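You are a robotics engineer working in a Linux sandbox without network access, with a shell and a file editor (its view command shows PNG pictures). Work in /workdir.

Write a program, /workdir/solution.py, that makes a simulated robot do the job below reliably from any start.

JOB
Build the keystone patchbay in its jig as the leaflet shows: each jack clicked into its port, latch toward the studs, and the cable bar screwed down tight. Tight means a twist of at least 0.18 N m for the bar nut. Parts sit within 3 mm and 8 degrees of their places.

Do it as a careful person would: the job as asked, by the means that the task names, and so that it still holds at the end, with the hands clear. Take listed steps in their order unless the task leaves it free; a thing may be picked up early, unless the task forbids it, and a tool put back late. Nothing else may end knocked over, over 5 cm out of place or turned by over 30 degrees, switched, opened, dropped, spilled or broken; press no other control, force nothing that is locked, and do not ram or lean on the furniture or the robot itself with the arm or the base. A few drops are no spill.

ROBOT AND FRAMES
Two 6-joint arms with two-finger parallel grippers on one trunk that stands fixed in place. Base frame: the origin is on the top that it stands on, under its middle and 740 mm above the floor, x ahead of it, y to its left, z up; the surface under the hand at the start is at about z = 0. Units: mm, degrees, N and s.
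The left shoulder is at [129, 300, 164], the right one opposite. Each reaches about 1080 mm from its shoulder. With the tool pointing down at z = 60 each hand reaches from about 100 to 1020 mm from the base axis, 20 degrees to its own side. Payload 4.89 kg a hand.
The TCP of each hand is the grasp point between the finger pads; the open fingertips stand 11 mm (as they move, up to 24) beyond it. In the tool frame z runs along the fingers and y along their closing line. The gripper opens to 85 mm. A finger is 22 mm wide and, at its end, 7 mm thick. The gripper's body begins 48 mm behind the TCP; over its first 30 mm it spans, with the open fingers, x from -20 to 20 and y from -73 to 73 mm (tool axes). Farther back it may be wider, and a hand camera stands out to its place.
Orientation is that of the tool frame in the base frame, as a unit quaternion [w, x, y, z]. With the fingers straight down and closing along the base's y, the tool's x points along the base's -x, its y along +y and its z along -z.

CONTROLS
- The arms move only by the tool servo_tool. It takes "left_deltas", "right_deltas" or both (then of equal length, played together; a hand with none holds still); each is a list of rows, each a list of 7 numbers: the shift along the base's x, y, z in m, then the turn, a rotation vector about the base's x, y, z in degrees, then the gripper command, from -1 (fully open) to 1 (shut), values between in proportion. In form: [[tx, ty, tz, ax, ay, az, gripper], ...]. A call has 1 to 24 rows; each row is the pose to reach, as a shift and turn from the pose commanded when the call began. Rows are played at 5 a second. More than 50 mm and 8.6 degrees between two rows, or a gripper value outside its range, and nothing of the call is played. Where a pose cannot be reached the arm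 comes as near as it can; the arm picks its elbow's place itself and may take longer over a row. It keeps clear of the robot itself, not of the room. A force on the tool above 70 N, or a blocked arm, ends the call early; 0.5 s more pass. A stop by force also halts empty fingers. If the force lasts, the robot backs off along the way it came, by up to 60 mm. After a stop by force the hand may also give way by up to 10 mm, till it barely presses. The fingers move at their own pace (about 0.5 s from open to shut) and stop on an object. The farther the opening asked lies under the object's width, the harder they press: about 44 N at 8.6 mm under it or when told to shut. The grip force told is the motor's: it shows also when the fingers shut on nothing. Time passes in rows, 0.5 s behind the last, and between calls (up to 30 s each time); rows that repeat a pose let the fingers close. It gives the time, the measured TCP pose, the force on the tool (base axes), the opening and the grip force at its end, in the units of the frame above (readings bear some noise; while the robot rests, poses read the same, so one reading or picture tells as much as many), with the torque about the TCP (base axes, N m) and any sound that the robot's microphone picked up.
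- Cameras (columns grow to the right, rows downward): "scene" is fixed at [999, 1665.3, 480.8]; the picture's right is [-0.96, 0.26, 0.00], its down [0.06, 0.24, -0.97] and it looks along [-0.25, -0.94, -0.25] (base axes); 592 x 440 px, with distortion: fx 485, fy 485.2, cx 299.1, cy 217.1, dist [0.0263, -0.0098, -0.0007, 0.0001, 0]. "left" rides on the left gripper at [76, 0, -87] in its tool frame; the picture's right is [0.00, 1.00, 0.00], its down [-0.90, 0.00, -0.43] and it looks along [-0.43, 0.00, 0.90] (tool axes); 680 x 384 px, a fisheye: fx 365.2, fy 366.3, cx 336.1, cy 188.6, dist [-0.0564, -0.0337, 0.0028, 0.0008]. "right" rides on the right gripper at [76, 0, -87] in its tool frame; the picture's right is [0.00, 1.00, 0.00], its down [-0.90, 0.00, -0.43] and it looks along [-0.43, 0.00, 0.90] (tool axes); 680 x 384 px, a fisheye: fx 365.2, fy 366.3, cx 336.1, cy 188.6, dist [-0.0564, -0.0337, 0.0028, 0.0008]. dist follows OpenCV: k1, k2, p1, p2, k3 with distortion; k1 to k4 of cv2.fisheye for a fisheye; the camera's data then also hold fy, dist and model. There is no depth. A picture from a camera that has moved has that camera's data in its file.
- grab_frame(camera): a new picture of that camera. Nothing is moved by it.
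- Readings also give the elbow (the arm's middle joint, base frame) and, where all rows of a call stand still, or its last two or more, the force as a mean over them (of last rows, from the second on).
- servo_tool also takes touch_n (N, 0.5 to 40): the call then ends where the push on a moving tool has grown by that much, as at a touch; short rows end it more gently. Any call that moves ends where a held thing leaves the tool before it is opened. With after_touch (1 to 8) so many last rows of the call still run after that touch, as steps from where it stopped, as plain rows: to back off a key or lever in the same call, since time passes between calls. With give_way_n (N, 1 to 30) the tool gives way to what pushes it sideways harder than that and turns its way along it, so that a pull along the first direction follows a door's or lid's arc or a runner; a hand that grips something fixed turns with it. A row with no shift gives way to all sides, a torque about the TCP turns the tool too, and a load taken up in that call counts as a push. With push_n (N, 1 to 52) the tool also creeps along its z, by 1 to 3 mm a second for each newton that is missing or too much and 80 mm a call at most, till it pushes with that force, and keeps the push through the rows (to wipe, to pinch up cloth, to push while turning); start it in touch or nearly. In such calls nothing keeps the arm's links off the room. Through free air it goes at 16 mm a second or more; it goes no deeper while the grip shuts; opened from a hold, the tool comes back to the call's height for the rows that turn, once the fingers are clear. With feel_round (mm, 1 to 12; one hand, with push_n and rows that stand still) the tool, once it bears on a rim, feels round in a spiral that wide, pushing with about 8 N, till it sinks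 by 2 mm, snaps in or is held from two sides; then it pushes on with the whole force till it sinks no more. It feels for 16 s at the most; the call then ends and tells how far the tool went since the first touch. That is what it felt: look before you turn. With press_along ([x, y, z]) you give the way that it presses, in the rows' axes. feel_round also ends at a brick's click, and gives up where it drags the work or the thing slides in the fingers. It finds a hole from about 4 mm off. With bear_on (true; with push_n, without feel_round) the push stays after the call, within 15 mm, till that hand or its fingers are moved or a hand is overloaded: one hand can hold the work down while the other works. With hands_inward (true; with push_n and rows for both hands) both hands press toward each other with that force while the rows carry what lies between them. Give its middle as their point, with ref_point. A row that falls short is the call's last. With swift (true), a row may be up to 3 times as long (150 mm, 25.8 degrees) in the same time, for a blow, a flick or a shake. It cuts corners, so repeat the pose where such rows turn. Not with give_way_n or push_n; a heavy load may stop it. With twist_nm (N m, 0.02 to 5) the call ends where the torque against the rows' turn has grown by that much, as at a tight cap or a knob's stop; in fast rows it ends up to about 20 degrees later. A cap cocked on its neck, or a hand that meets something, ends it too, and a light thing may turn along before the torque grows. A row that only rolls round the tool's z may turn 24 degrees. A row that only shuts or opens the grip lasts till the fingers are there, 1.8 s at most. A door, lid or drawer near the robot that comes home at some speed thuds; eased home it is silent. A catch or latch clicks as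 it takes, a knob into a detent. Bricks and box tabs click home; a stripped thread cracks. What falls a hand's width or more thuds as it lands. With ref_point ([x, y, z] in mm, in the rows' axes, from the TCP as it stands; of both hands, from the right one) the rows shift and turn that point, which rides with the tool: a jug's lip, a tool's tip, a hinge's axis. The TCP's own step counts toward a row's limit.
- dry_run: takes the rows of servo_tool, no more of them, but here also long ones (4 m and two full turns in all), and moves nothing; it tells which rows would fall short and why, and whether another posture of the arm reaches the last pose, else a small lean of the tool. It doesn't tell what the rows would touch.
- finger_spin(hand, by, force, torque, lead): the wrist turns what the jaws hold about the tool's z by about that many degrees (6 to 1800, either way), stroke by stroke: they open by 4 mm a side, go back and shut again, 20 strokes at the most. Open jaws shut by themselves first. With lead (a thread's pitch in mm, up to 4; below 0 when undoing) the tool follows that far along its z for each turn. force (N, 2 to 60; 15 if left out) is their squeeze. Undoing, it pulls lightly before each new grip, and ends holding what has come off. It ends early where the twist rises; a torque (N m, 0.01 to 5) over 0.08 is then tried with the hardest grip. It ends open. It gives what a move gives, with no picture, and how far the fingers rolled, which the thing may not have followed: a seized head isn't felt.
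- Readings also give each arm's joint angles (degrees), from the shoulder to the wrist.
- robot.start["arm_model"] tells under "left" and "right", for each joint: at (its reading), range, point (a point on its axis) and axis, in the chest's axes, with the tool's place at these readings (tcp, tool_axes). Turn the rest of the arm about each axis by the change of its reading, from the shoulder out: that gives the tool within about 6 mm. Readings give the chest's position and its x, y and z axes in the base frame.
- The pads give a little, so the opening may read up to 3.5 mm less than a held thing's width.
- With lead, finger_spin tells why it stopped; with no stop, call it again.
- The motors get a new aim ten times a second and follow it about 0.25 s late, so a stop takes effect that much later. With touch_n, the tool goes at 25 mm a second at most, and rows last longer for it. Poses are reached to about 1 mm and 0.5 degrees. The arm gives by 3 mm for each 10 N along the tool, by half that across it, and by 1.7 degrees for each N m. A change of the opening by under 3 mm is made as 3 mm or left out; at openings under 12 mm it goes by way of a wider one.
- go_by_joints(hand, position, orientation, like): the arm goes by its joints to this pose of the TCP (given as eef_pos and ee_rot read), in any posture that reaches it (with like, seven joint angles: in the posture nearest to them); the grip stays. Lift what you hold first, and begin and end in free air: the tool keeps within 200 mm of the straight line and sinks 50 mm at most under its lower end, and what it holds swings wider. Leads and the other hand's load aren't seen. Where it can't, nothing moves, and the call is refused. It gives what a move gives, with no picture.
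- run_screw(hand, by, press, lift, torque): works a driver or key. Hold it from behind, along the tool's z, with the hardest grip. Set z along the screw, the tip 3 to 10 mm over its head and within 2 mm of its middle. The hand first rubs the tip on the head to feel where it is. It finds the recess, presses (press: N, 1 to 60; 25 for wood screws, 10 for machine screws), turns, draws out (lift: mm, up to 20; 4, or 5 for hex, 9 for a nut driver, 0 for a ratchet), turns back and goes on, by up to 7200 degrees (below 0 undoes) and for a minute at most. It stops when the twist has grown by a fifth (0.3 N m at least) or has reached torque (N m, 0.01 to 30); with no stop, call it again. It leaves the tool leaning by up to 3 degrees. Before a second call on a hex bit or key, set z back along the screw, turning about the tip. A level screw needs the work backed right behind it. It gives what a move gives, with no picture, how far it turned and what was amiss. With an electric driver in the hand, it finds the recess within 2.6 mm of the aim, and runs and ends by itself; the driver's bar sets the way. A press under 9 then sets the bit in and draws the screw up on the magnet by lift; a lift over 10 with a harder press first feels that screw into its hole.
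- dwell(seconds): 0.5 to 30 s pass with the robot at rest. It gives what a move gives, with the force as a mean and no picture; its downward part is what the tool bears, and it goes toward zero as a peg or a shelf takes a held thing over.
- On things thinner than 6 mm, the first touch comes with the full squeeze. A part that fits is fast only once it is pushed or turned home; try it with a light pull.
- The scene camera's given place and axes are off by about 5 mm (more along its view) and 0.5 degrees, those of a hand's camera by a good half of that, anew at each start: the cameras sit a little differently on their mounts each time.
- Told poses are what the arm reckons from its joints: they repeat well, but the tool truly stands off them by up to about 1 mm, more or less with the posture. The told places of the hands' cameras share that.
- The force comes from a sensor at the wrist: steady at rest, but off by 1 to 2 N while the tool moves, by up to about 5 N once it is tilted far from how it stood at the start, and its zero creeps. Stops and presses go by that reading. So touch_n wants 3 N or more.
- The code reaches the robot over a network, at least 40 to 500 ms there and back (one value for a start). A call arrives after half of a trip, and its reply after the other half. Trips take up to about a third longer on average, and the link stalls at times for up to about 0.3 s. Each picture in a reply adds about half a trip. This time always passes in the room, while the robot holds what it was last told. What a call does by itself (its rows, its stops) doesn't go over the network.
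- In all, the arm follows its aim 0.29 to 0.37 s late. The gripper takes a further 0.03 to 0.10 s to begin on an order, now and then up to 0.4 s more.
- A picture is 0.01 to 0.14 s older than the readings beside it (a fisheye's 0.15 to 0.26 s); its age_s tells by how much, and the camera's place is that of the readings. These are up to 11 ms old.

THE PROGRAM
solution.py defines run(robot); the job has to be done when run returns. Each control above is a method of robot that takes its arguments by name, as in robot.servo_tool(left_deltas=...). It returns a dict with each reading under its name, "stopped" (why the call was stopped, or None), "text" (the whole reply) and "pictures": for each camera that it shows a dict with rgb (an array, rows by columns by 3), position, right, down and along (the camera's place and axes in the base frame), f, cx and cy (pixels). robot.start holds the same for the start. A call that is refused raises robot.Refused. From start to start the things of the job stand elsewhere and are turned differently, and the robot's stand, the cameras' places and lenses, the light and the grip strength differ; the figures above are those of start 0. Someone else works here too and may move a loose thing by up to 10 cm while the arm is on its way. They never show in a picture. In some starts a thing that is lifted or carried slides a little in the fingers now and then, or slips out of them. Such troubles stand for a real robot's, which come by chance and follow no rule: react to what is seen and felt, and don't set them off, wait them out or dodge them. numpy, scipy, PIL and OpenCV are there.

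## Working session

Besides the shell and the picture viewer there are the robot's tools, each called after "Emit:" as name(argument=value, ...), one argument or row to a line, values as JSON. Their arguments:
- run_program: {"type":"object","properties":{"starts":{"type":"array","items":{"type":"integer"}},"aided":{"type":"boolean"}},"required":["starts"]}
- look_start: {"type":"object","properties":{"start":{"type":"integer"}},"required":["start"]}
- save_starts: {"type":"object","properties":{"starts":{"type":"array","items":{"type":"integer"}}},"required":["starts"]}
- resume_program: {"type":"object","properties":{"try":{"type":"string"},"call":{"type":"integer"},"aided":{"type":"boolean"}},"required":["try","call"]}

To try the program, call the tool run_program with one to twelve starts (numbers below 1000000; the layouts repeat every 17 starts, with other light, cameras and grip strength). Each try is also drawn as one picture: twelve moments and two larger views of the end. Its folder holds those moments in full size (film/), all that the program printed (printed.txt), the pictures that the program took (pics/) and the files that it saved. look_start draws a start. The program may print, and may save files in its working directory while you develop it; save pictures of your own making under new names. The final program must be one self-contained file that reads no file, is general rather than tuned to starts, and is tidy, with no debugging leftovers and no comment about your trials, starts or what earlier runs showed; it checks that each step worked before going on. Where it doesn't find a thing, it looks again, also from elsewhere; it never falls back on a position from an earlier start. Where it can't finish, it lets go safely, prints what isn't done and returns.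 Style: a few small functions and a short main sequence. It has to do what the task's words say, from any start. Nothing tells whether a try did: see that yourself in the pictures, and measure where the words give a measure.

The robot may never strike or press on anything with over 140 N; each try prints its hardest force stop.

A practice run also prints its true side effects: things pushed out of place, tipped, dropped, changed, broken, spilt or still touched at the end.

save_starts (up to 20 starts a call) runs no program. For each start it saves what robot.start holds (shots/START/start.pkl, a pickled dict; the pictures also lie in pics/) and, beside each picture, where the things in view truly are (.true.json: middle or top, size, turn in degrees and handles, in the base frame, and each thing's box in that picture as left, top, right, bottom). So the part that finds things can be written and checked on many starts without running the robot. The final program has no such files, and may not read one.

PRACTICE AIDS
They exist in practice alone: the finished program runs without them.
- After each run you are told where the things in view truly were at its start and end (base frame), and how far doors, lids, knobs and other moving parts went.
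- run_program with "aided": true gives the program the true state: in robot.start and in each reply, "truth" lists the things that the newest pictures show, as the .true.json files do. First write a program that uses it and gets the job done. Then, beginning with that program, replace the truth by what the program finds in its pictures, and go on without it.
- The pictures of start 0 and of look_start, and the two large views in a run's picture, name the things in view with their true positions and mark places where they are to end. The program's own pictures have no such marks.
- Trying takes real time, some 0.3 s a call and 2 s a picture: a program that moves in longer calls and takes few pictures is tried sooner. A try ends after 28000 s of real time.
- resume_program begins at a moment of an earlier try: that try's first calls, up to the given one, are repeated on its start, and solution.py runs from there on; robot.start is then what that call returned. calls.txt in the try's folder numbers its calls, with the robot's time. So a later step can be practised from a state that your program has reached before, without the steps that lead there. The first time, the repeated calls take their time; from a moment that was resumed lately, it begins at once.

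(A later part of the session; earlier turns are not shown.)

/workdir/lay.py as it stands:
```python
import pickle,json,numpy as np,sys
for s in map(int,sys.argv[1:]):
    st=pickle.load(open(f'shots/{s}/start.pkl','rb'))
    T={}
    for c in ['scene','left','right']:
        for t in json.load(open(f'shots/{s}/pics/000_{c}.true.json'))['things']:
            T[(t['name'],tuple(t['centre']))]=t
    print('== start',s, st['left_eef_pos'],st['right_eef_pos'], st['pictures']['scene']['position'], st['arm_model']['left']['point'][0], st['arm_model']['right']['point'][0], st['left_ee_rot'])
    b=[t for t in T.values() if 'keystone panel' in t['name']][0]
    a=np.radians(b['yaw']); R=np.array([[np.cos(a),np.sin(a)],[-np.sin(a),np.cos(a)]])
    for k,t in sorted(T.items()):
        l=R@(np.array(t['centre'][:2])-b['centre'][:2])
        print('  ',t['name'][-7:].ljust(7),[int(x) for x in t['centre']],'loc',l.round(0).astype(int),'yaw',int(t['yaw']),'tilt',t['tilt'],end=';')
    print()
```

```bash
cd /workdir; sed -i "s/'keystone panel' in t/'cable bar' in t/; s/for k,t in sorted(T.items()):/for k,t in sorted(T.items()):\n        if 'yaw' not in t: continue/" lay.py; python3 lay.py 3 4 5 6 7 8 10 11 12 13 14 15 16 | sed 's/  */ /g; s/ tilt 90//g; s/ tilt 0//g'
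```

```text
== start 3 [513.6, 572.7, 268.8] [474.3, 17.8, 326.5] [ 686.5 1640.3 461.7] [60.0, 420.0, 0.0] [60.0, -420.0, 0.0] [-0.001, -0.001, 1.0, -0.001]
 bar nut [0, 121, 8] loc [ 391 -161] yaw -140; bar nut [472, 310, 16] loc [-76 40] yaw 44; ble bar [390, 284, 23] loc [0 0] yaw -135; el jack [165, 56, 17] loc [320 2] yaw -143; el jack [198, 232, 17] loc [173 -99] yaw -128; el jack [222, 427, 17] loc [ 18 -220] yaw 61; el jack [294, 259, 17] loc [ 86 -50] yaw 19; el jack [298, 59, 17] loc [224 94] yaw -128; el jack [427, 369, 17] loc [-86 -34] yaw -4; el jack [553, 358, 17] loc [-168 63] yaw 32; el jack [603, 521, 17] loc [-318 -17] yaw -36; leaflet [552, 130, 133] loc [ -6 223] yaw -134; er tube [404, 479, 25] loc [-148 -128] yaw -138; er tube [465, 566, 25] loc [-252 -146] yaw 30;
== start 4 [364.6, 523.4, 305.8] [384.5, 54.7, 349.3] [ 772. 1315.2 406.7] [60.0, 420.0, 0.0] [60.0, -420.0, 0.0] [0.0, 0.0, 1.0, 0.0]
 bar nut [125, 199, 16] loc [ 198 -127] yaw -105; bar nut [364, 340, 16] loc [-71 -58] yaw 44; ble bar [355, 249, 23] loc [0 0] yaw -135; e panel [263, 341, 35] loc [ 0 -130] yaw -135; el jack [-15, 181, 17] loc [ 310 -214] yaw 100; el jack [122, 44, 17] loc [310 -20] yaw -38; el jack [231, 390, 17] loc [ -12 -187] yaw 23; el jack [250, 6, 17] loc [246 98] yaw 168; el jack [465, 299, 17] loc [-113 42] yaw 81; el jack [480, 590, 17] loc [-330 -153] yaw -56; el jack [528, 282, 17] loc [-146 99] yaw 17; el jack [603, 502, 11] loc [-354 -4] yaw 7 tilt 107; t board [313, 291, 10] loc [ 0 -59] yaw -135; leaflet [537, 93, 133] loc [-18 239] yaw -136; er tube [392, 210, 25] loc [ 1 54] yaw -96; er tube [534, 395, 25] loc [-230 23] yaw -94;
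== start 5 [314.5, 787.2, 283.5] [474.5, 17.4, 310.4] [-665.4 -173.9 585.4] [60.0, 420.0, 0.0] [60.0, -420.0, 0.0] [-0.001, 0.0, 1.0, -0.001]
 bar nut [290, 257, 16] loc [ 40 -52] yaw -20; bar nut [346, 139, 16] loc [84 71] yaw 124; rk plug [595, 805, 6] loc [-563 -223] yaw -45; ble bar [355, 249, 23] loc [0 0] yaw -135; el jack [101, -5, 11] loc [359 0] yaw -147 tilt 82; el jack [135, 338, 17] loc [ 93 -218] yaw 156; el jack [221, 217, 17] loc [117 -72] yaw 3; el jack [293, 116, 17] loc [138 50] yaw -146; el jack [362, 320, 17] loc [-55 -45] yaw -76; el jack [424, 384, 17] loc [-144 -47] yaw -36; el jack [561, 570, 9] loc [-373 -81] yaw -64; el jack [605, 369, 17] loc [-262 92] yaw -94; leaflet [520, 79, 133] loc [ 4 237] yaw -137; er tube [465, 491, 25] loc [-249 -93] yaw 14; er tube [504, 264, 25] loc [-116 95] yaw -153;
== start 6 [452.5, 541.5, 343.3] [474.1, 23.0, 325.0] [ 958.2 1683.7 653.2] [60.0, 420.0, 0.0] [60.0, -420.0, 0.0] [0.001, 0.0, 1.0, 0.001]
 bar nut [125, 141, 17] loc [288 -86] yaw 58; bar nut [333, 148, 16] loc [136 56] yaw 144; ble bar [390, 284, 23] loc [0 0] yaw -135; e panel [298, 376, 35] loc [ 0 -130] yaw -135; el jack [213, 18, 17] loc [313 63] yaw -4; el jack [238, 422, 17] loc [ 10 -205] yaw 46; el jack [372, 577, 17] loc [-194 -220] yaw 16; el jack [389, 337, 17] loc [-37 -38] yaw 64; el jack [449, 404, 17] loc [-127 -43] yaw 87; el jack [488, 305, 17] loc [-84 54] yaw -10; el jack [547, 510, 17] loc [-271 -49] yaw -84; el jack [591, 369, 17] loc [-202 82] yaw -30; leaflet [558, 118, 133] loc [ -1 236] yaw -134; er tube [421, 206, 25] loc [33 77] yaw 175; er tube [646, 604, 17] loc [-407 -45] yaw 136;
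== start 7 [508.9, 553.5, 247.1] [470.6, 64.3, 247.9] [ 872.2 1596.8 647.2] [60.0, 420.0, 0.0] [60.0, -420.0, 0.0] [0.0, 0.0, 1.0, 0.0]
 bar nut [101, 163, 16] loc [ 240 -119] yaw -65; bar nut [406, 197, 16] loc [ 1 73] yaw -13; ble bar [355, 249, 23] loc [0 0] yaw -135; el jack [64, 65, 17] loc [336 -76] yaw -124; el jack [136, 332, 17] loc [ 96 -214] yaw -55; el jack [235, 78, 17] loc [206 36] yaw 169; el jack [331, 140, 17] loc [94 60] yaw 129; el jack [367, 352, 17] loc [-81 -64] yaw -151; el jack [477, 338, 17] loc [-149 23] yaw -168; el jack [494, 256, 17] loc [-103 93] yaw 55; el jack [560, 379, 17] loc [-237 53] yaw -145; leaflet [520, 87, 133] loc [ -2 231] yaw -132; er tube [372, 522, 25] loc [-205 -181] yaw -16; er tube [525, 573, 17] loc [-349 -109] yaw -119;
== start 8 [300.3, 773.8, 326.5] [466.2, 87.5, 256.1] [-94.3 29. 848. ] [60.0, 420.0, 0.0] [60.0, -420.0, 0.0] [0.001, -0.001, 1.0, 0.0]
 bar nut [155, 286, 16] loc [ 165 -168] yaw 74; bar nut [182, 98, 16] loc [279 -16] yaw -24; ble bar [390, 284, 23] loc [0 0] yaw -135; e panel [298, 376, 35] loc [ 0 -130] yaw -135; el jack [51, 228, 17] loc [ 279 -200] yaw 131; el jack [77, 69, 9] loc [373 -69] yaw -116; el jack [230, 122, 17] loc [228 1] yaw -90; el jack [258, 218, 17] loc [140 -47] yaw 87; el jack [463, 460, 17] loc [-176 -73] yaw -151; el jack [532, 322, 17] loc [-127 74] yaw 8; el jack [538, 478, 17] loc [-242 -33] yaw 129; el jack [564, 545, 17] loc [-308 -62] yaw 68; t board [348, 327, 10] loc [ -1 -60] yaw -135; leaflet [575, 146, 133] loc [-33 228] yaw -137; er tube [243, 449, 25] loc [ -13 -221] yaw 143; er tube [339, 493, 25] loc [-112 -184] yaw -113;
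== start 10 [484.4, 502.2, 298.0] [472.6, 41.3, 269.7] [ 673.7 1885.8 1063.5] [60.0, 420.0, 0.0] [60.0, -420.0, 0.0] [0.0, 0.0, 1.0, 0.0]
 bar nut [204, 187, 16] loc [151 -63] yaw 164; ble bar [355, 249, 23] loc [0 0] yaw -135; e panel [263, 341, 35] loc [ 0 -130] yaw -135; el jack [85, 242, 17] loc [ 196 -186] yaw -33; el jack [142, 0, 17] loc [327 25] yaw -174; el jack [185, 373, 17] loc [ 33 -208] yaw 25; el jack [344, 516, 17] loc [-181 -197] yaw -82; el jack [364, 185, 17] loc [39 52] yaw 47; el jack [498, 466, 17] loc [-255 -52] yaw 84; el jack [546, 461, 17] loc [-285 -15] yaw -143; el jack [577, 497, 17] loc [-332 -18] yaw -22; leaflet [516, 77, 133] loc [ 8 235] yaw -133; er tube [378, 542, 25] loc [-223 -191] yaw 145; er tube [388, 346, 25] loc [-92 -45] yaw 36;
== start 11 [172.7, 813.2, 315.8] [383.8, 60.0, 354.3] [ 899.4 1745.9 496.4] [60.0, 420.0, 0.0] [60.0, -420.0, 0.0] [0.0, 0.0, 1.0, 0.0]
 bar nut [216, 177, 16] loc [199 -47] yaw -59; bar nut [257, 412, 16] loc [ 4 -185] yaw -48; ble bar [390, 284, 23] loc [0 0] yaw -135; el jack [49, 86, 9] loc [ 381 -101] yaw 159; el jack [125, 200, 17] loc [ 247 -128] yaw 91; el jack [224, 388, 17] loc [ 44 -191] yaw -64; el jack [307, 299, 17] loc [ 48 -69] yaw 4; el jack [393, 504, 17] loc [-158 -153] yaw -96; el jack [410, 590, 17] loc [-231 -202] yaw 154; el jack [424, 191, 17] loc [42 90] yaw 12; el jack [547, 617, 16] loc [-346 -124] yaw 59 tilt 100; t board [348, 327, 10] loc [ -1 -60] yaw -135; leaflet [537, 106, 133] loc [ 22 230] yaw -133; er tube [453, 538, 25] loc [-224 -135] yaw -31; er tube [605, 479, 25] loc [-290 14] yaw -25;
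== start 12 [495.1, 558.6, 346.1] [387.5, 34.7, 253.5] [ 943.9 1594.4 734.3] [60.0, 420.0, 0.0] [60.0, -420.0, 0.0] [0.0, 0.0, 1.0, 0.0]
 bar nut [264, 180, 16] loc [163 -16] yaw -43; bar nut [462, 271, 16] loc [-42 60] yaw -135; ble bar [390, 284, 23] loc [0 0] yaw -135; el jack [190, 200, 17] loc [201 -82] yaw -165; el jack [193, 366, 17] loc [ 81 -197] yaw -92; el jack [287, 76, 17] loc [220 74] yaw 151; el jack [316, 268, 17] loc [ 64 -41] yaw 96; el jack [457, 535, 18] loc [-225 -130] yaw -45 tilt 88; el jack [504, 323, 17] loc [-108 53] yaw 87; el jack [586, 550, 17] loc [-327 -49] yaw 56; el jack [606, 372, 17] loc [-215 91] yaw -46; t board [348, 327, 10] loc [ -1 -60] yaw -135; leaflet [556, 136, 133] loc [-13 222] yaw -135; er tube [523, 467, 25] loc [-223 -35] yaw 146; er tube [627, 419, 25] loc [-263 72] yaw 139;
== start 13 [446.5, 498.0, 333.6] [387.6, 22.8, 257.6] [-99. 27.1 842.8] [60.0, 420.0, 0.0] [60.0, -420.0, 0.0] [0.0, 0.0, 1.0, 0.0]
 bar nut [116, 96, 16] loc [277 -61] yaw 101 tilt 3; bar nut [212, 375, 16] loc [ 12 -190] yaw -53; ble bar [355, 249, 23] loc [0 0] yaw -135; el jack [87, 257, 17] loc [ 184 -195] yaw 173; el jack [154, -21, 17] loc [333 49] yaw -166; el jack [155, 87, 17] loc [256 -27] yaw -116; el jack [164, 154, 17] loc [202 -68] yaw -152; el jack [419, 432, 17] loc [-175 -84] yaw -44; el jack [422, 370, 17] loc [-133 -38] yaw 68; el jack [458, 614, 17] loc [-331 -185] yaw 77; el jack [571, 444, 17] loc [-291 15] yaw 78; t board [313, 291, 10] loc [ 0 -59] yaw -135; leaflet [500, 70, 133] loc [ 24 229] yaw -133; er tube [373, 165, 25] loc [47 72] yaw 39; er tube [495, 300, 25] loc [-135 63] yaw 66;
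== start 14 [429.3, 547.1, 340.1] [386.4, 44.1, 314.4] [ 853. 1605.5 460.5] [60.0, 420.0, 0.0] [60.0, -420.0, 0.0] [0.0, -0.001, 1.0, 0.0]
 bar nut [81, 58, 16] loc [329 -59] yaw 48; bar nut [317, 113, 16] loc [123 69] yaw 176; ble bar [355, 249, 23] loc [0 0] yaw -135; el jack [139, 170, 18] loc [209 -97] yaw 45 tilt 89; el jack [140, 325, 17] loc [ 98 -206] yaw 166; el jack [157, 104, 17] loc [243 -37] yaw 135; el jack [204, 167, 17] loc [165 -49] yaw -143; el jack [405, 438, 17] loc [-169 -98] yaw -155; el jack [448, 402, 17] loc [-174 -42] yaw -167; el jack [531, 526, 17] loc [-320 -71] yaw -175; el jack [658, 504, 9] loc [-395 34] yaw 124; leaflet [510, 94, 133] loc [ 0 219] yaw -135; er tube [355, 165, 25] loc [59 59] yaw -54; er tube [363, 209, 25] loc [23 34] yaw 32;
== start 15 [301.3, 774.4, 332.2] [474.0, 19.8, 279.6] [ 977.2 1686.6 456.1] [60.0, 420.0, 0.0] [60.0, -420.0, 0.0] [-0.001, 0.0, 1.0, 0.0]
 bar nut [63, 73, 8] loc [380 -82] yaw -13; bar nut [333, 127, 16] loc [151 71] yaw 154; ble bar [390, 284, 23] loc [0 0] yaw -135; el jack [36, 228, 17] loc [ 290 -211] yaw -73; el jack [127, 194, 17] loc [ 250 -122] yaw -30; el jack [229, 426, 17] loc [ 13 -214] yaw -128; el jack [293, 91, 17] loc [205 68] yaw 22; el jack [310, 289, 17] loc [ 53 -60] yaw -117; el jack [411, 567, 17] loc [-215 -185] yaw -13; el jack [419, 492, 17] loc [-168 -127] yaw 112; el jack [647, 497, 17] loc [-332 31] yaw -19; t board [348, 327, 10] loc [ -1 -60] yaw -135; leaflet [540, 109, 133] loc [ 18 230] yaw -134; er tube [445, 453, 25] loc [-158 -81] yaw 71; er tube [603, 513, 25] loc [-313 -11] yaw -87;
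== start 16 [390.5, 540.3, 285.2] [467.4, 82.4, 328.3] [ 895.8 1610.1 809.4] [60.0, 420.0, 0.0] [60.0, -420.0, 0.0] [-0.001, 0.001, 1.0, 0.0]
 bar nut [52, 70, 8] loc [390 -88] yaw -64; bar nut [383, 167, 16] loc [88 78] yaw -36; ble bar [390, 284, 23] loc [0 0] yaw -135; e panel [298, 376, 35] loc [ 0 -130] yaw -135; el jack [163, 263, 17] loc [ 175 -146] yaw -19; el jack [216, 224, 17] loc [165 -81] yaw 162; el jack [243, 71, 17] loc [255 47] yaw -29; el jack [298, 90, 17] loc [202 72] yaw -51; el jack [525, 602, 17] loc [-320 -129] yaw -153; el jack [530, 496, 17] loc [-249 -51] yaw 60; el jack [584, 503, 17] loc [-292 -18] yaw -60; el jack [640, 409, 17] loc [-265 88] yaw 28; t board [348, 327, 10] loc [ -1 -60] yaw -135; leaflet [566, 134, 133] loc [-18 231] yaw -137; er tube [306, 497, 25] loc [ -91 -210] yaw -43; er tube [433, 624, 25] loc [-271 -210] yaw -124;
```

```bash
cd /workdir; cat > solution.py <<'E'
import numpy as np, pickle, time
from scipy.spatial.transform import Rotation as Rot
def quat2R(q): return Rot.from_quat([q[1],q[2],q[3],q[0]]).as_matrix()
def R2quat(R):
    q=Rot.from_matrix(R).as_quat(); return [q[3],q[0],q[1],q[2]]
class Arm:
    def __init__(s,robot,name):
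        s.r=robot; s.n=name; s.last=robot.start
        s.p=np.array(robot.start[name+'_eef_pos']); s.R=quat2R(robot.start[name+'_ee_rot']); s.g=-1
    def move(s,p,R=None,g=None,**kw):
        R=s.R if R is None else R; g=s.g if g is None else g
        p=np.array(p,float)
        while True:
            d=p-s.p; rv=Rot.from_matrix(R@s.R.T).as_rotvec(degrees=True)
            n=int(max(1,np.ceil(np.linalg.norm(d)/40),np.ceil(np.linalg.norm(rv)/8)))
            m=min(n,23)
            rows=[[*(d*(i+1)/n/1000),*(rv*(i+1)/n),g] for i in range(m)]
            rows.append(rows[-1])
            s.last=s.r.servo_tool(**{s.n+'_deltas':rows},**kw)
            s.p=s.p+d*m/n; s.R=Rot.from_rotvec(rv*m/n,degrees=True).as_matrix()@s.R; s.g=g
            print(s.n,'want',s.p.round(1),'got',s.last[s.n+'_eef_pos'],s.last[s.n+'_joint angles'],s.last['stopped'],list(s.last.get('pictures',{})))
            if s.last['stopped']:
                s.p=np.array(s.last[s.n+'_eef_pos']); s.R=quat2R(s.last[s.n+'_ee_rot']); return s.last
            if m==n: return s.last
def down(yaw,tilt=0):
    R0=np.diag([-1.,1,-1])
    return Rot.from_euler('z',yaw,degrees=True).as_matrix()@Rot.from_euler('y',-tilt,degrees=True).as_matrix()@R0
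CAM=np.array([76,0,-87.])
def run(robot):
    L=Arm(robot,'left'); Rr=Arm(robot,'right')
    Rr.move(Rr.p+[0,0,80]); Rr.move([400,-250,360])
    print(Rr.last['text'])
    C=np.array([348,327,0.]); ex=np.array([-.7071,-.7071,0]); ey=np.array([.7071,-.7071,0]); ez=np.array([0,0,1.])
    def look(cam,yaw,tilt):
        R=down(yaw,tilt); L.move(cam-R@CAM,R); robot.dwell(seconds=0.5); r=robot.grab_frame(camera='left')
    look(C+ez*400-ey*30+ex*0,-45,0)
    look(C+ez*290+ey*50+ex*20,-45,35)
    for x in (-100,20,140):
        look(C+ez*280+ey*110+ex*x,-45,35)
    for x in (-100,20,140):
        look(C+ez*230+ey*80+ex*x,-45,20)
    for x in (-200,0,200):
        look(C+ez*300-ey*50+ex*x,-45,-15)
    look(C+ez*190-ey*100+ex*-60,-45,-10)
    look(C+ez*190-ey*100+ex*-200,-45,-10)
    print(L.last['text'])
E
```

```text
(no output)
```

Emit:
run_program(
  starts=[0],
  aided=true,
)

```text
start 0: the program ran to its end; ended at 44 s after 41 calls; force stops 0; side effects: none; picture: runs/002_start0/film.png
truly, at the start (base frame, mm): spacer tube middle [469.0, 469.0, 25.0], turned -79.0 degrees; spacer tube middle [534.0, 310.0, 25.0], turned -91.0 degrees; cable bar middle [390.0, 284.0, 23.0], turned -135.0 degrees; panel jack middle [372.0, 555.0, 17.0], turned -169.0 degrees; panel jack middle [488.0, 252.0, 17.0], turned 98.0 degrees; panel jack middle [583.0, 533.0, 17.0], turned -146.0 degrees; panel jack middle [219.0, 56.0, 17.0], turned 55.0 degrees; panel jack middle [499.0, 678.0, 9.0], turned 4.0 degrees; panel jack middle [529.0, 639.0, 13.0], turned 45.0 degrees; panel jack middle [163.0, 263.0, 17.0], turned -110.0 degrees; panel jack middle [120.0, 207.0, 18.0], turned -83.0 degrees; bar nut middle [293.0, 158.0, 16.0], turned -115.0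 degrees; bar nut middle [61.0, 75.0, 8.0], turned -117.0 degrees; patchbay leaflet middle [535.0, 99.0, 133.0], turned -136.0 degrees; keystone panel middle [298.0, 376.0, 35.0], turned -135.0 degrees; patchbay kit board middle [348.0, 327.0, 10.0], turned -135.0 degrees
truly, at the end (base frame, mm): spacer tube middle [469.0, 469.0, 25.0], turned -79.0 degrees; spacer tube middle [534.0, 310.0, 25.0], turned -91.0 degrees; cable bar middle [390.0, 284.0, 23.0], turned -135.0 degrees; panel jack middle [372.0, 555.0, 17.0], turned -169.0 degrees; panel jack middle [488.0, 252.0, 17.0], turned 98.0 degrees; panel jack middle [583.0, 533.0, 17.0], turned -146.0 degrees; panel jack middle [219.0, 56.0, 17.0], turned 55.0 degrees; panel jack middle [499.0, 678.0, 9.0], turned 4.0 degrees; panel jack middle [529.0, 639.0, 13.0], turned 45.0 degrees; panel jack middle [163.0, 263.0, 17.0], turned -110.0 degrees; panel jack middle [120.0, 207.0, 18.0], turned -83.0 degrees; bar nut middle [293.0, 158.0, 16.0], turned -115.0 degrees; bar nut middle [61.0, 75.0, 8.0], turned -117.0 degrees; keystone panel middle [298.0, 376.0, 35.0], turned -135.0 degrees; patchbay kit board middle [348.0, 327.0, 10.0], turned -135.0 degrees; white network lead middle [616.0, 700.0, 3.0]
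0]
right_finger_gap: 85.2
right_grip_force: 0.1
right_joint angles: [5.9, -18.5, 0.0, 103.4, 84.9, 89.9, 6.0]
right_elbow: [-75.1, -427.0, 567.0]
right joints allow a turn about the tool's z of: [170.0, -180.0]
chest position: [0.0, -0.0, 164.0]
chest axes: [[1.0, -0.0001, 0.0], [0.0001, 1.0, 0.0], [0.0, 0.0, 1.0]]
left want [380.5 294.5 313. ] got [380.1, 294.2, 313.3] [-1.6, -24.2, 0.0, 113.6, 89.2, 89.9, -46.5] None []
left want [448.5 198.2 262.3] got [447.7, 197.7, 262.5] [-2.0, -24.1, 0.0, 134.3, 135.9, 65.2, -41.1] None []
left want [575.8 240.6 252.3] got [576.1, 240.7, 252.0] [-7.4, -5.2, 0.0, 121.9, 140.0, 62.9, -46.7] None []
left want [490.9 155.8 252.3] got [490.8, 155.9, 252.3] [5.4, -12.5, 0.0, 129.2, 145.3, 68.6, -33.9] None []
left want [406.1  70.9 252.3] got [406.0, 70.5, 252.7] [23.1, -14.4, 0.0, 131.7, 150.4, 77.8, -18.1] None []
left want [546.8 269.6 174.2] got [546.1, 270.0, 173.9] [-5.8, -1.6, 0.0, 124.1, 135.5, 74.7, -49.1] None []
left want [462.  184.8 174.2] got [461.1, 184.6, 174.2] [7.0, -8.9, 0.0, 131.3, 138.6, 78.0, -36.3] None []
left want [377.1  99.9 174.2] got [376.4, 100.1, 174.4] [24.1, -11.3, 0.0, 133.9, 141.5, 83.1, -19.8] None []
left want [490.1 467.8 196.3] got [489.7, 468.0, 196.7] [-17.0, -1.2, 0.0, 112.9, 104.5, 102.9, -61.1] None []
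left want [348.6 326.4 196.3] got [347.8, 326.1, 196.2] [0.6, -19.1, 0.0, 126.5, 96.6, 100.2, -43.4] None []
left want [207.2 184.9 196.3] got [206.5, 185.7, 196.4] [32.1, -23.1, 0.0, 127.8, 90.2, 93.2, -12.4] None []
left want [362.  397.9  91.1] got [361.0, 398.4, 91.5] [-14.9, -14.3, 0.0, 141.5, 122.0, 98.5, -59.5] None []
left want [461.  496.9  91.1] got [460.8, 497.0, 91.4] [-24.3, 1.7, 0.0, 128.4, 126.4, 99.3, -69.0] None []
time_s: 42.3
left_eef_pos: [460.8, 497.0, 91.4]
left_ee_rot: [-0.081, 0.381, 0.92, 0.032]
left_wrist_force: [0.1, 0.1, 1.1]
left_wrist_torque: [-0.07, -0.02, 0.01]
left_finger_gap: 85.2
left_grip_force: 0.0
left_joint angles: [-24.3, 1.7, 0.0, 128.4, 126.4, 99.3, -69.0]
left_elbow: [75.0, 419.0, 588.9]
right_eef_pos: [400.0, -249.2, 360.2]
right_ee_rot: [0.0, 0.0, 1.0, 0.001]
right_wrist_force: [-0.1, 0.2, 0.1]
right_wrist_torque: [-0.03, -0.02, -0.01]
right_finger_gap: 85.2
right_grip_force: 0.0
right_joint angles: [6.0, -18.4, 0.0, 103.3, 84.9, 89.9, 6.0]
right_elbow: [-74.1, -427.1, 566.9]
left joints allow a turn about the tool's z of: [100.0, -240.0]
chest position: [0.0, -0.0, 164.0]
chest axes: [[1.0, 0.0, 0.0], [0.0, 1.0, 0.0], [0.0, 0.0, 1.0]]
```

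```bash
cd /workdir; ls runs/002_start0 runs/002_start0/*/; cat runs/002_start0/calls.txt | head -20
```

```text
runs/002_start0:
calls.txt
film
film.png
pics
printed.txt
solution.py

runs/002_start0/film/:
00_0s.png
01_6s.png
02_6s.png
03_12s.png
04_17s.png
05_23s.png
06_23s.png
07_30s.png
08_36s.png
09_42s.png
10_42s.png
11_44s.png

runs/002_start0/pics/:
000_left.json
000_left.png
000_right.json
000_right.png
000_scene.json
000_scene.png
006_left.json
006_left.png
009_left.json
009_left.png
013_left.json
013_left.png
016_left.json
016_left.png
020_left.json
020_left.png
023_left.json
023_left.png
027_left.json
027_left.png
030_left.json
030_left.png
034_left.json
034_left.png
037_left.json
037_left.png
041_left.json
041_left.png
044_left.json
044_left.png
048_left.json
048_left.png
1 1.3 s servo_tool
2 3.7 s servo_tool
3 5.8 s servo_tool
4 6.9 s dwell
5 7.0 s grab_frame
6 8.9 s servo_tool
7 10.0 s dwell
8 10.1 s grab_frame
9 11.8 s servo_tool
10 12.8 s dwell
11 12.9 s grab_frame
12 14.4 s servo_tool
13 15.4 s dwell
14 15.5 s grab_frame
15 17.0 s servo_tool
16 18.1 s dwell
17 18.1 s grab_frame
18 20.4 s servo_tool
19 21.5 s dwell
20 21.6 s grab_frame
```

View /workdir/runs/002_start0/film.png

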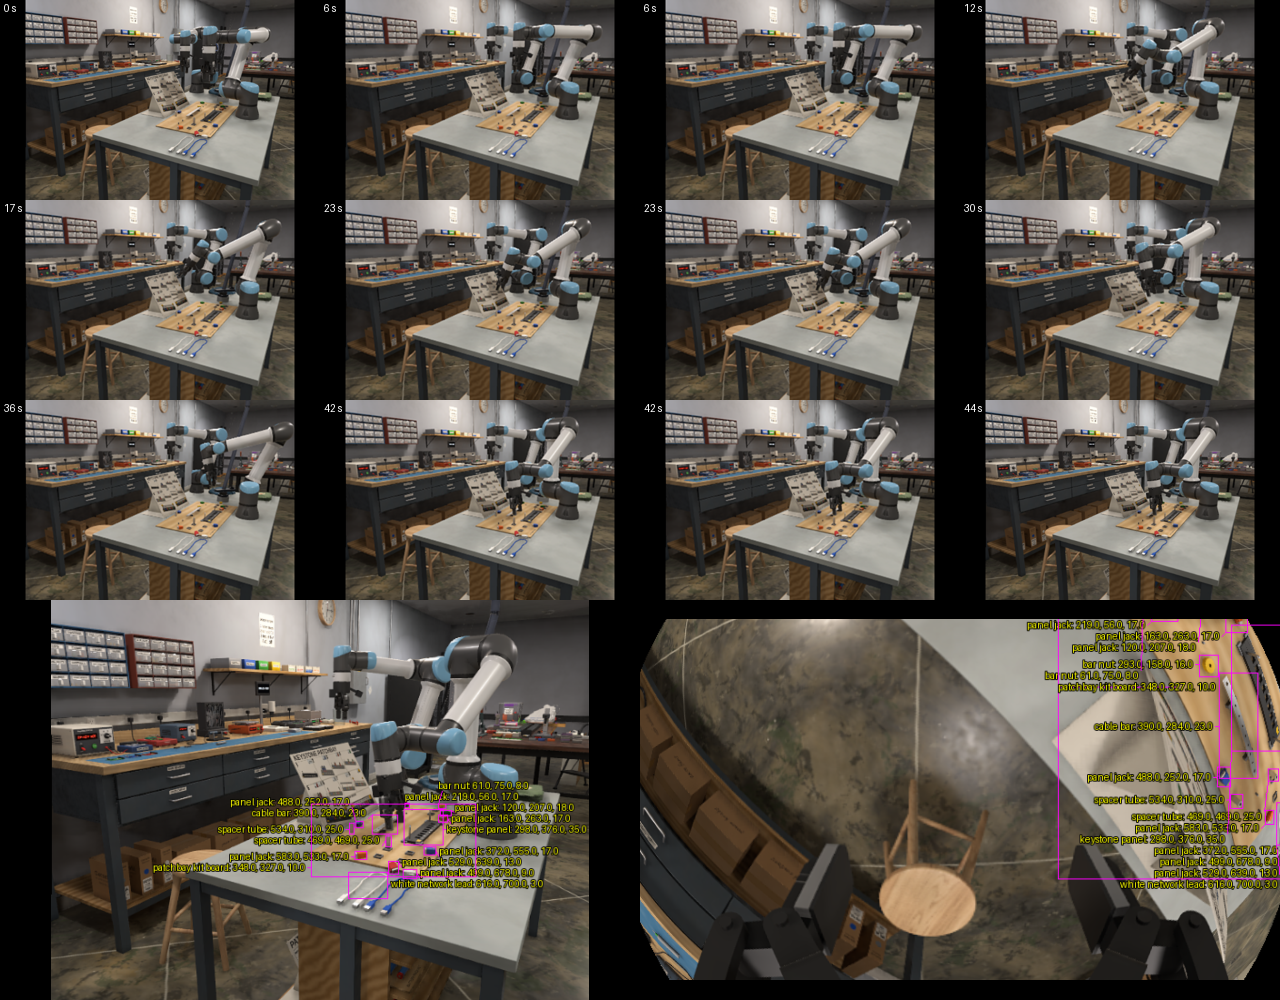

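```bash
cd /workdir; cat > mont.py <<'E'
import sys
from PIL import Image
def mont(files,out,cols=2,scale=1,rot=0):
    ims=[Image.open(f).convert('RGB') for f in files]
    ims=[m.resize((int(m.width*scale),int(m.height*scale)),Image.LANCZOS).rotate(rot) for m in ims]
    w=max(m.width for m in ims);h=max(m.height for m in ims)
    W=Image.new('RGB',(w*cols,h*((len(ims)+cols-1)//cols)))
    for i,m in enumerate(ims): W.paste(m,((i%cols)*w,(i//cols)*h))
    W.save(out)
if __name__=='__main__':
    mont(sys.argv[5:],sys.argv[1],int(sys.argv[2]),float(sys.argv[3]),int(sys.argv[4]))
E
P=runs/002_start0/pics; python3 mont.py v/a.png 2 1.4 180 $P/006_left.png $P/009_left.png $P/013_left.png $P/016_left.png $P/020_left.png $P/027_left.png;  python3 mont.py v/b.png 2 1.4 180 $P/023_left.png $P/034_left.png $P/037_left.png $P/041_left.png $P/044_left.png $P/048_left.png
```

```text
(no output)
```

View /workdir/v/a.png

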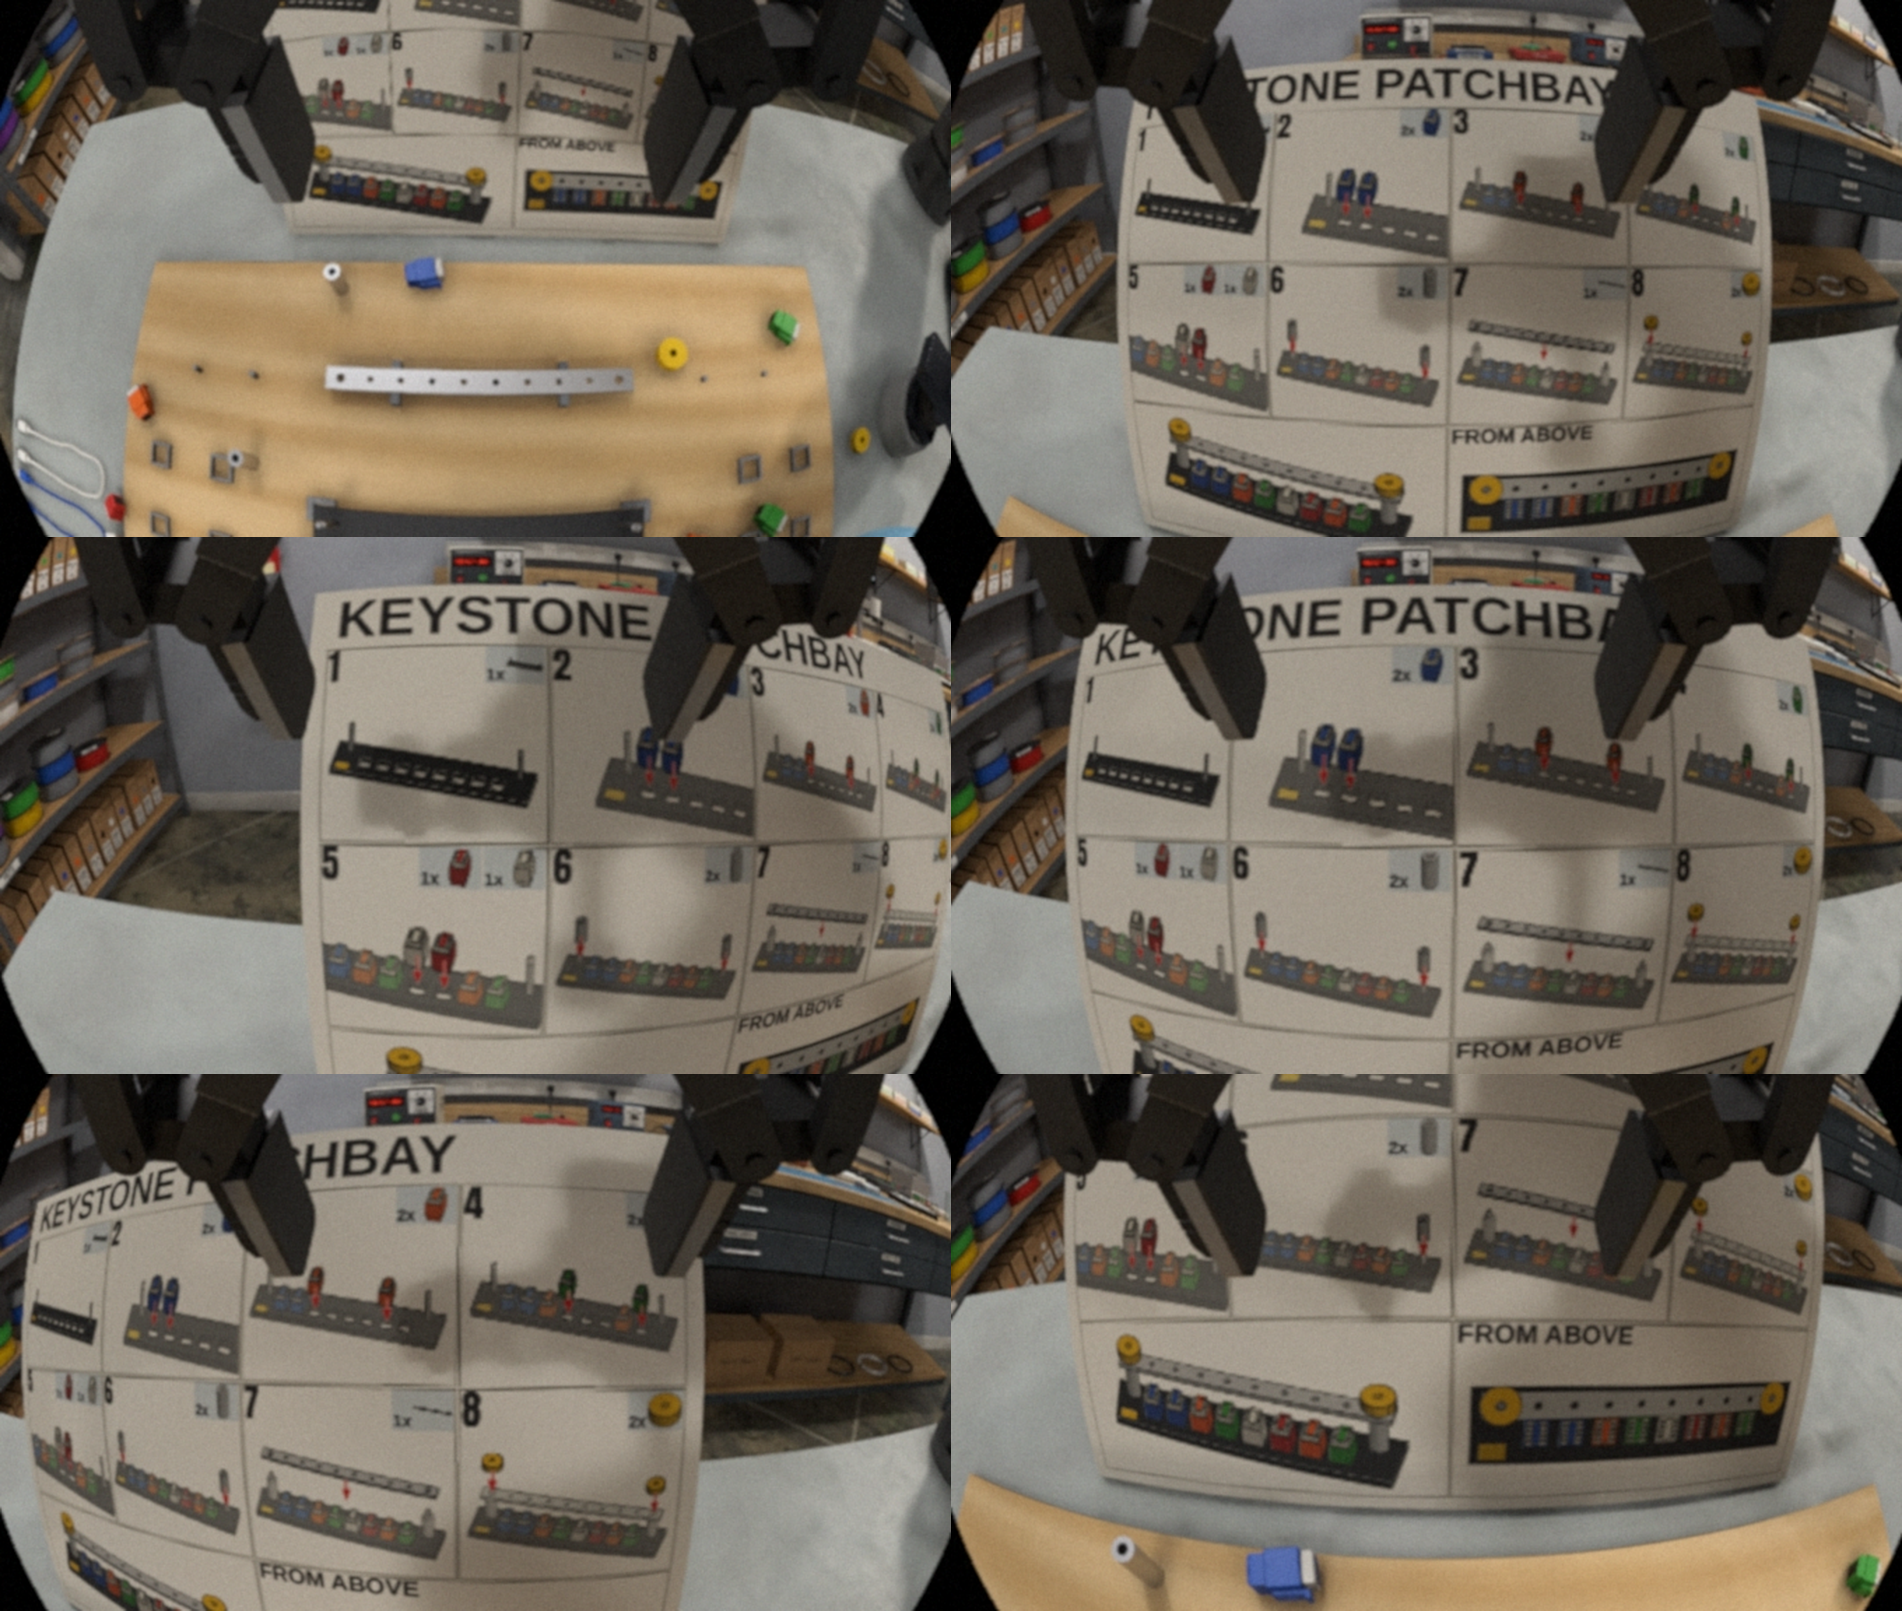

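View /workdir/v/b.png

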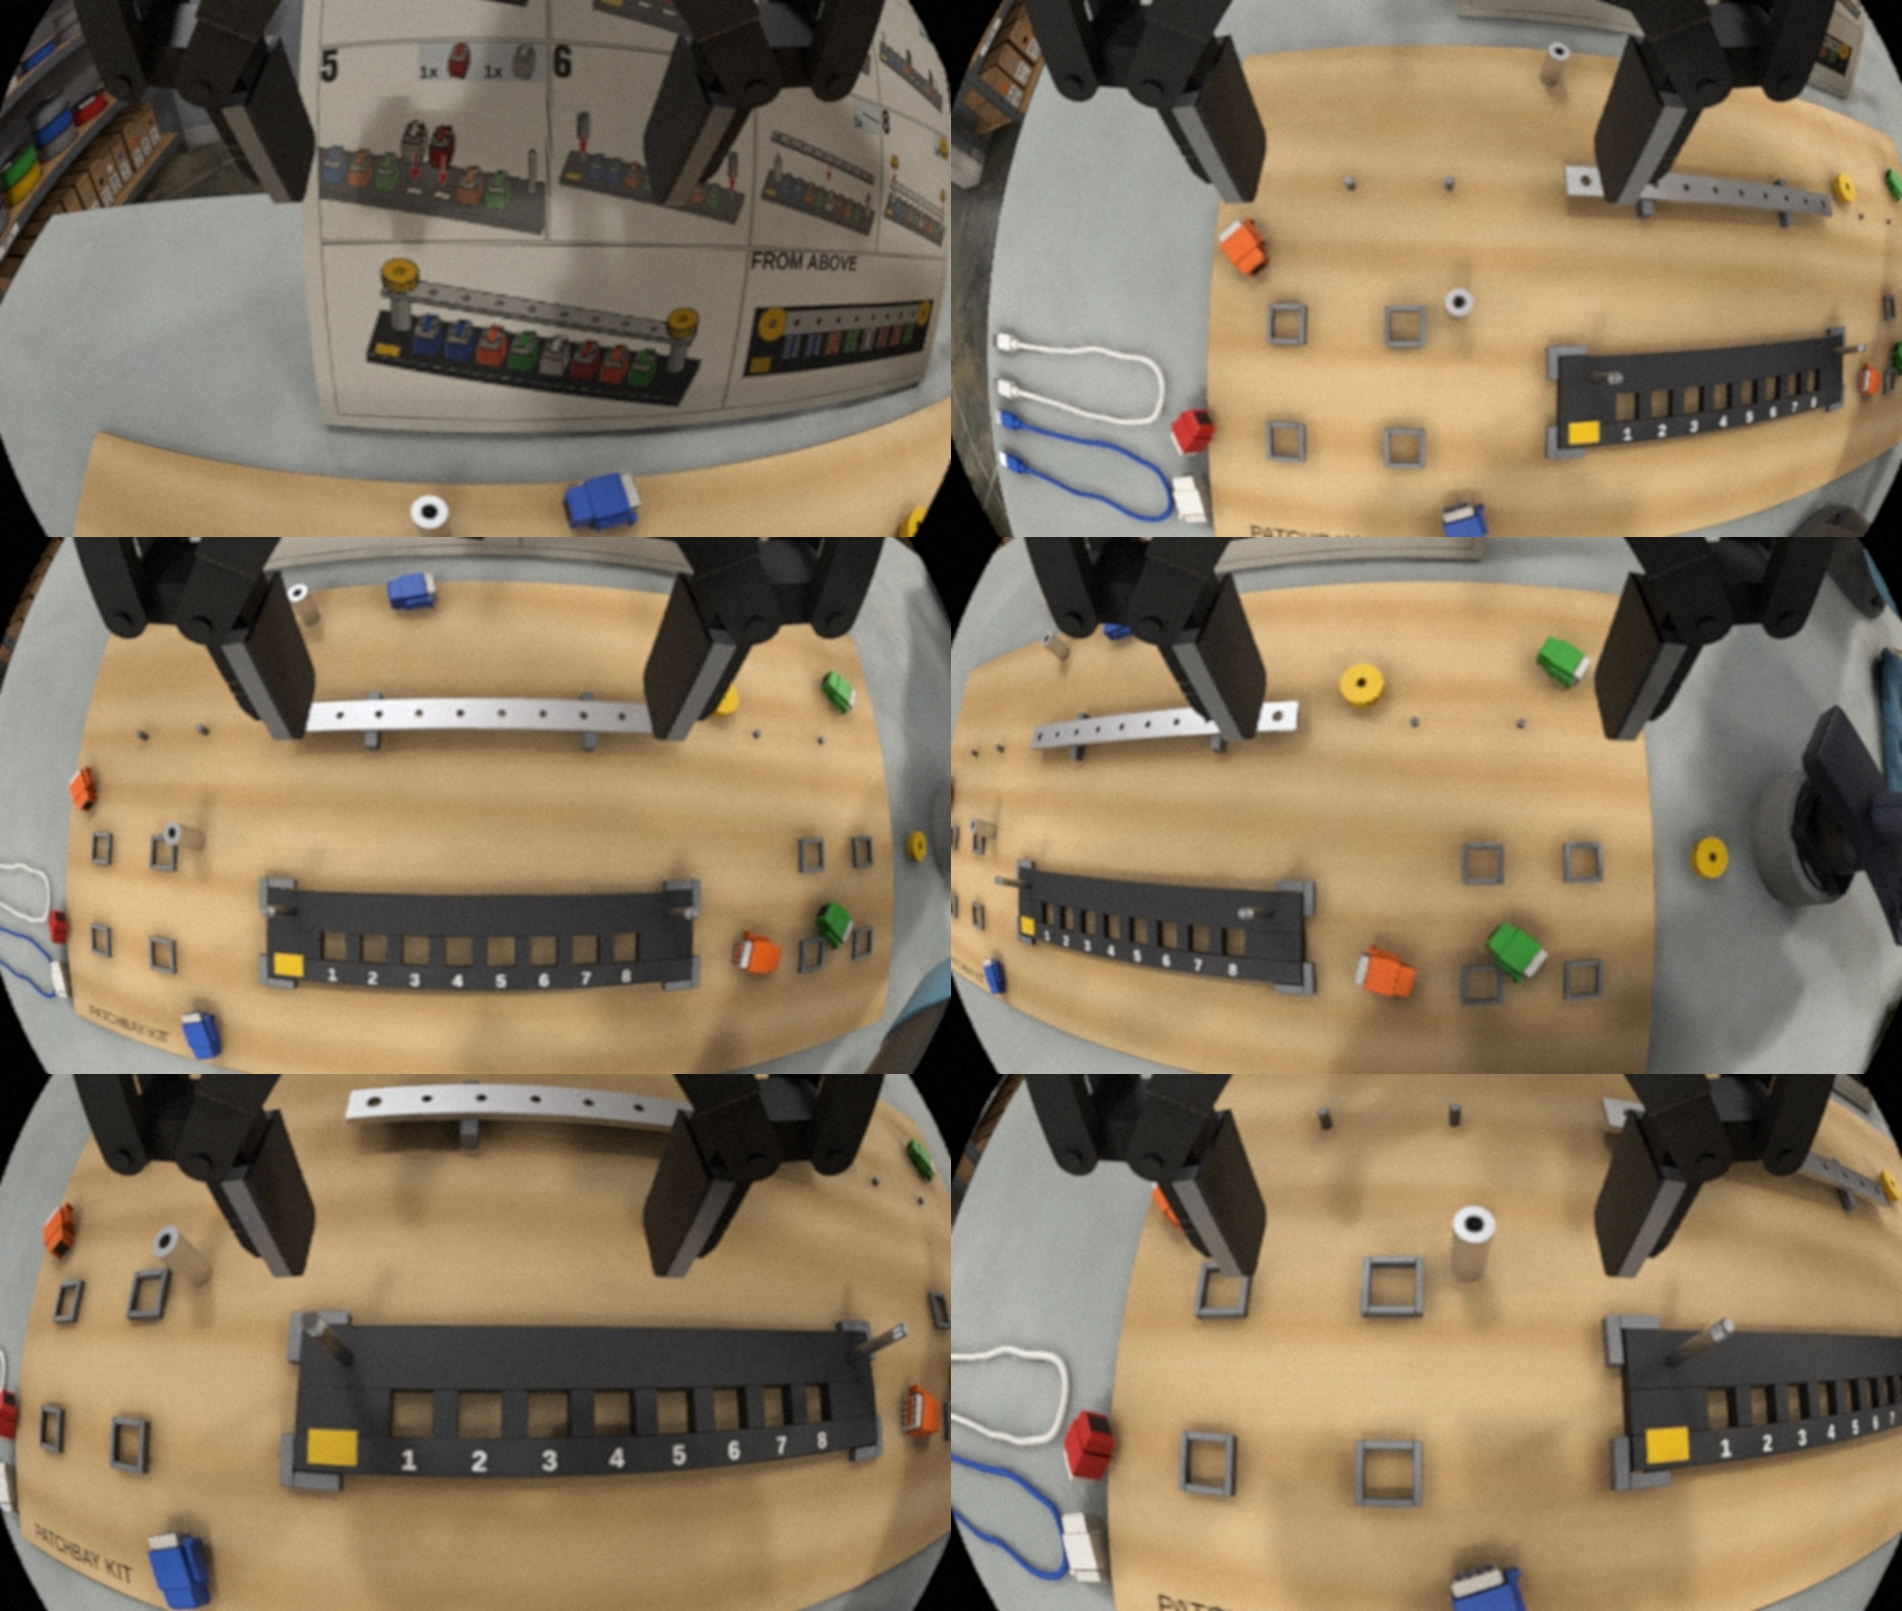

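```bash
cd /workdir; cat > cam.py <<'E'
import numpy as np, json
from PIL import Image
def load(f):
    d=json.load(open(f.replace('.png','.json'))); d={k:(np.array(v) if isinstance(v,list) else v) for k,v in d.items()}
    d['rgb']=np.array(Image.open(f).convert('RGB')); return d
def project(c,P):
    P=np.asarray(P,float)-c['position']; x=P@c['right']; y=P@c['down']; z=P@c['along']
    k=c['dist']
    if c['model']=='fisheye':
        r=np.hypot(x,y); t=np.arctan2(r,z); t2=t*t
        td=t*(1+t2*(k[0]+t2*(k[1]+t2*(k[2]+t2*k[3])))); s=td/np.maximum(r,1e-9)
        return np.stack([c['cx']+c['f']*x*s,c['cy']+c['fy']*y*s],-1)
    x=x/z;y=y/z;r2=x*x+y*y;s=1+r2*(k[0]+r2*(k[1]+r2*k[4]))
    return np.stack([c['cx']+c['f']*(x*s+2*k[2]*x*y+k[3]*(r2+2*x*x)),c['cy']+c['fy']*(y*s+k[2]*(r2+2*y*y)+2*k[3]*x*y)],-1)
def ortho(c,O,ex,ey,w,h,res):
    import cv2
    u=(np.arange(int(w/res))+.5)*res-w/2; v=(np.arange(int(h/res))+.5)*res-h/2
    P=np.asarray(O,float)+u[None,:,None]*np.asarray(ex)-v[:,None,None]*np.asarray(ey)
    uv=project(c,P).astype(np.float32)
    return cv2.remap(c['rgb'],uv[...,0],uv[...,1],cv2.INTER_CUBIC)
E
python3 -c "
from cam import *
W=Image.new('RGB',(4*480,4*330))
for i,s in enumerate([0,1,2,3,4,5,6,7,8,10,11,12,13,14,15,16]):
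    c=load(f'shots/{s}/pics/000_right.png')
    t=[t for t in json.load(open(f'shots/{s}/pics/000_scene.true.json'))['things']+json.load(open(f'shots/{s}/pics/000_right.true.json'))['things'] if 'leaflet' in t['name']][0]
    a=np.radians(t['yaw']); ex=np.array([np.cos(a),np.sin(a),0]); ey=np.array([-np.sin(a),np.cos(a),0])
    up=ey*np.sin(np.radians(35))+np.array([0,0,1])*np.cos(np.radians(35))
    W.paste(Image.fromarray(ortho(c,t['centre'],ex,up,480,330,1)),((i%4)*480,(i//4)*330))
W.save('v/a.png')
"
```

```text
(no output)
```

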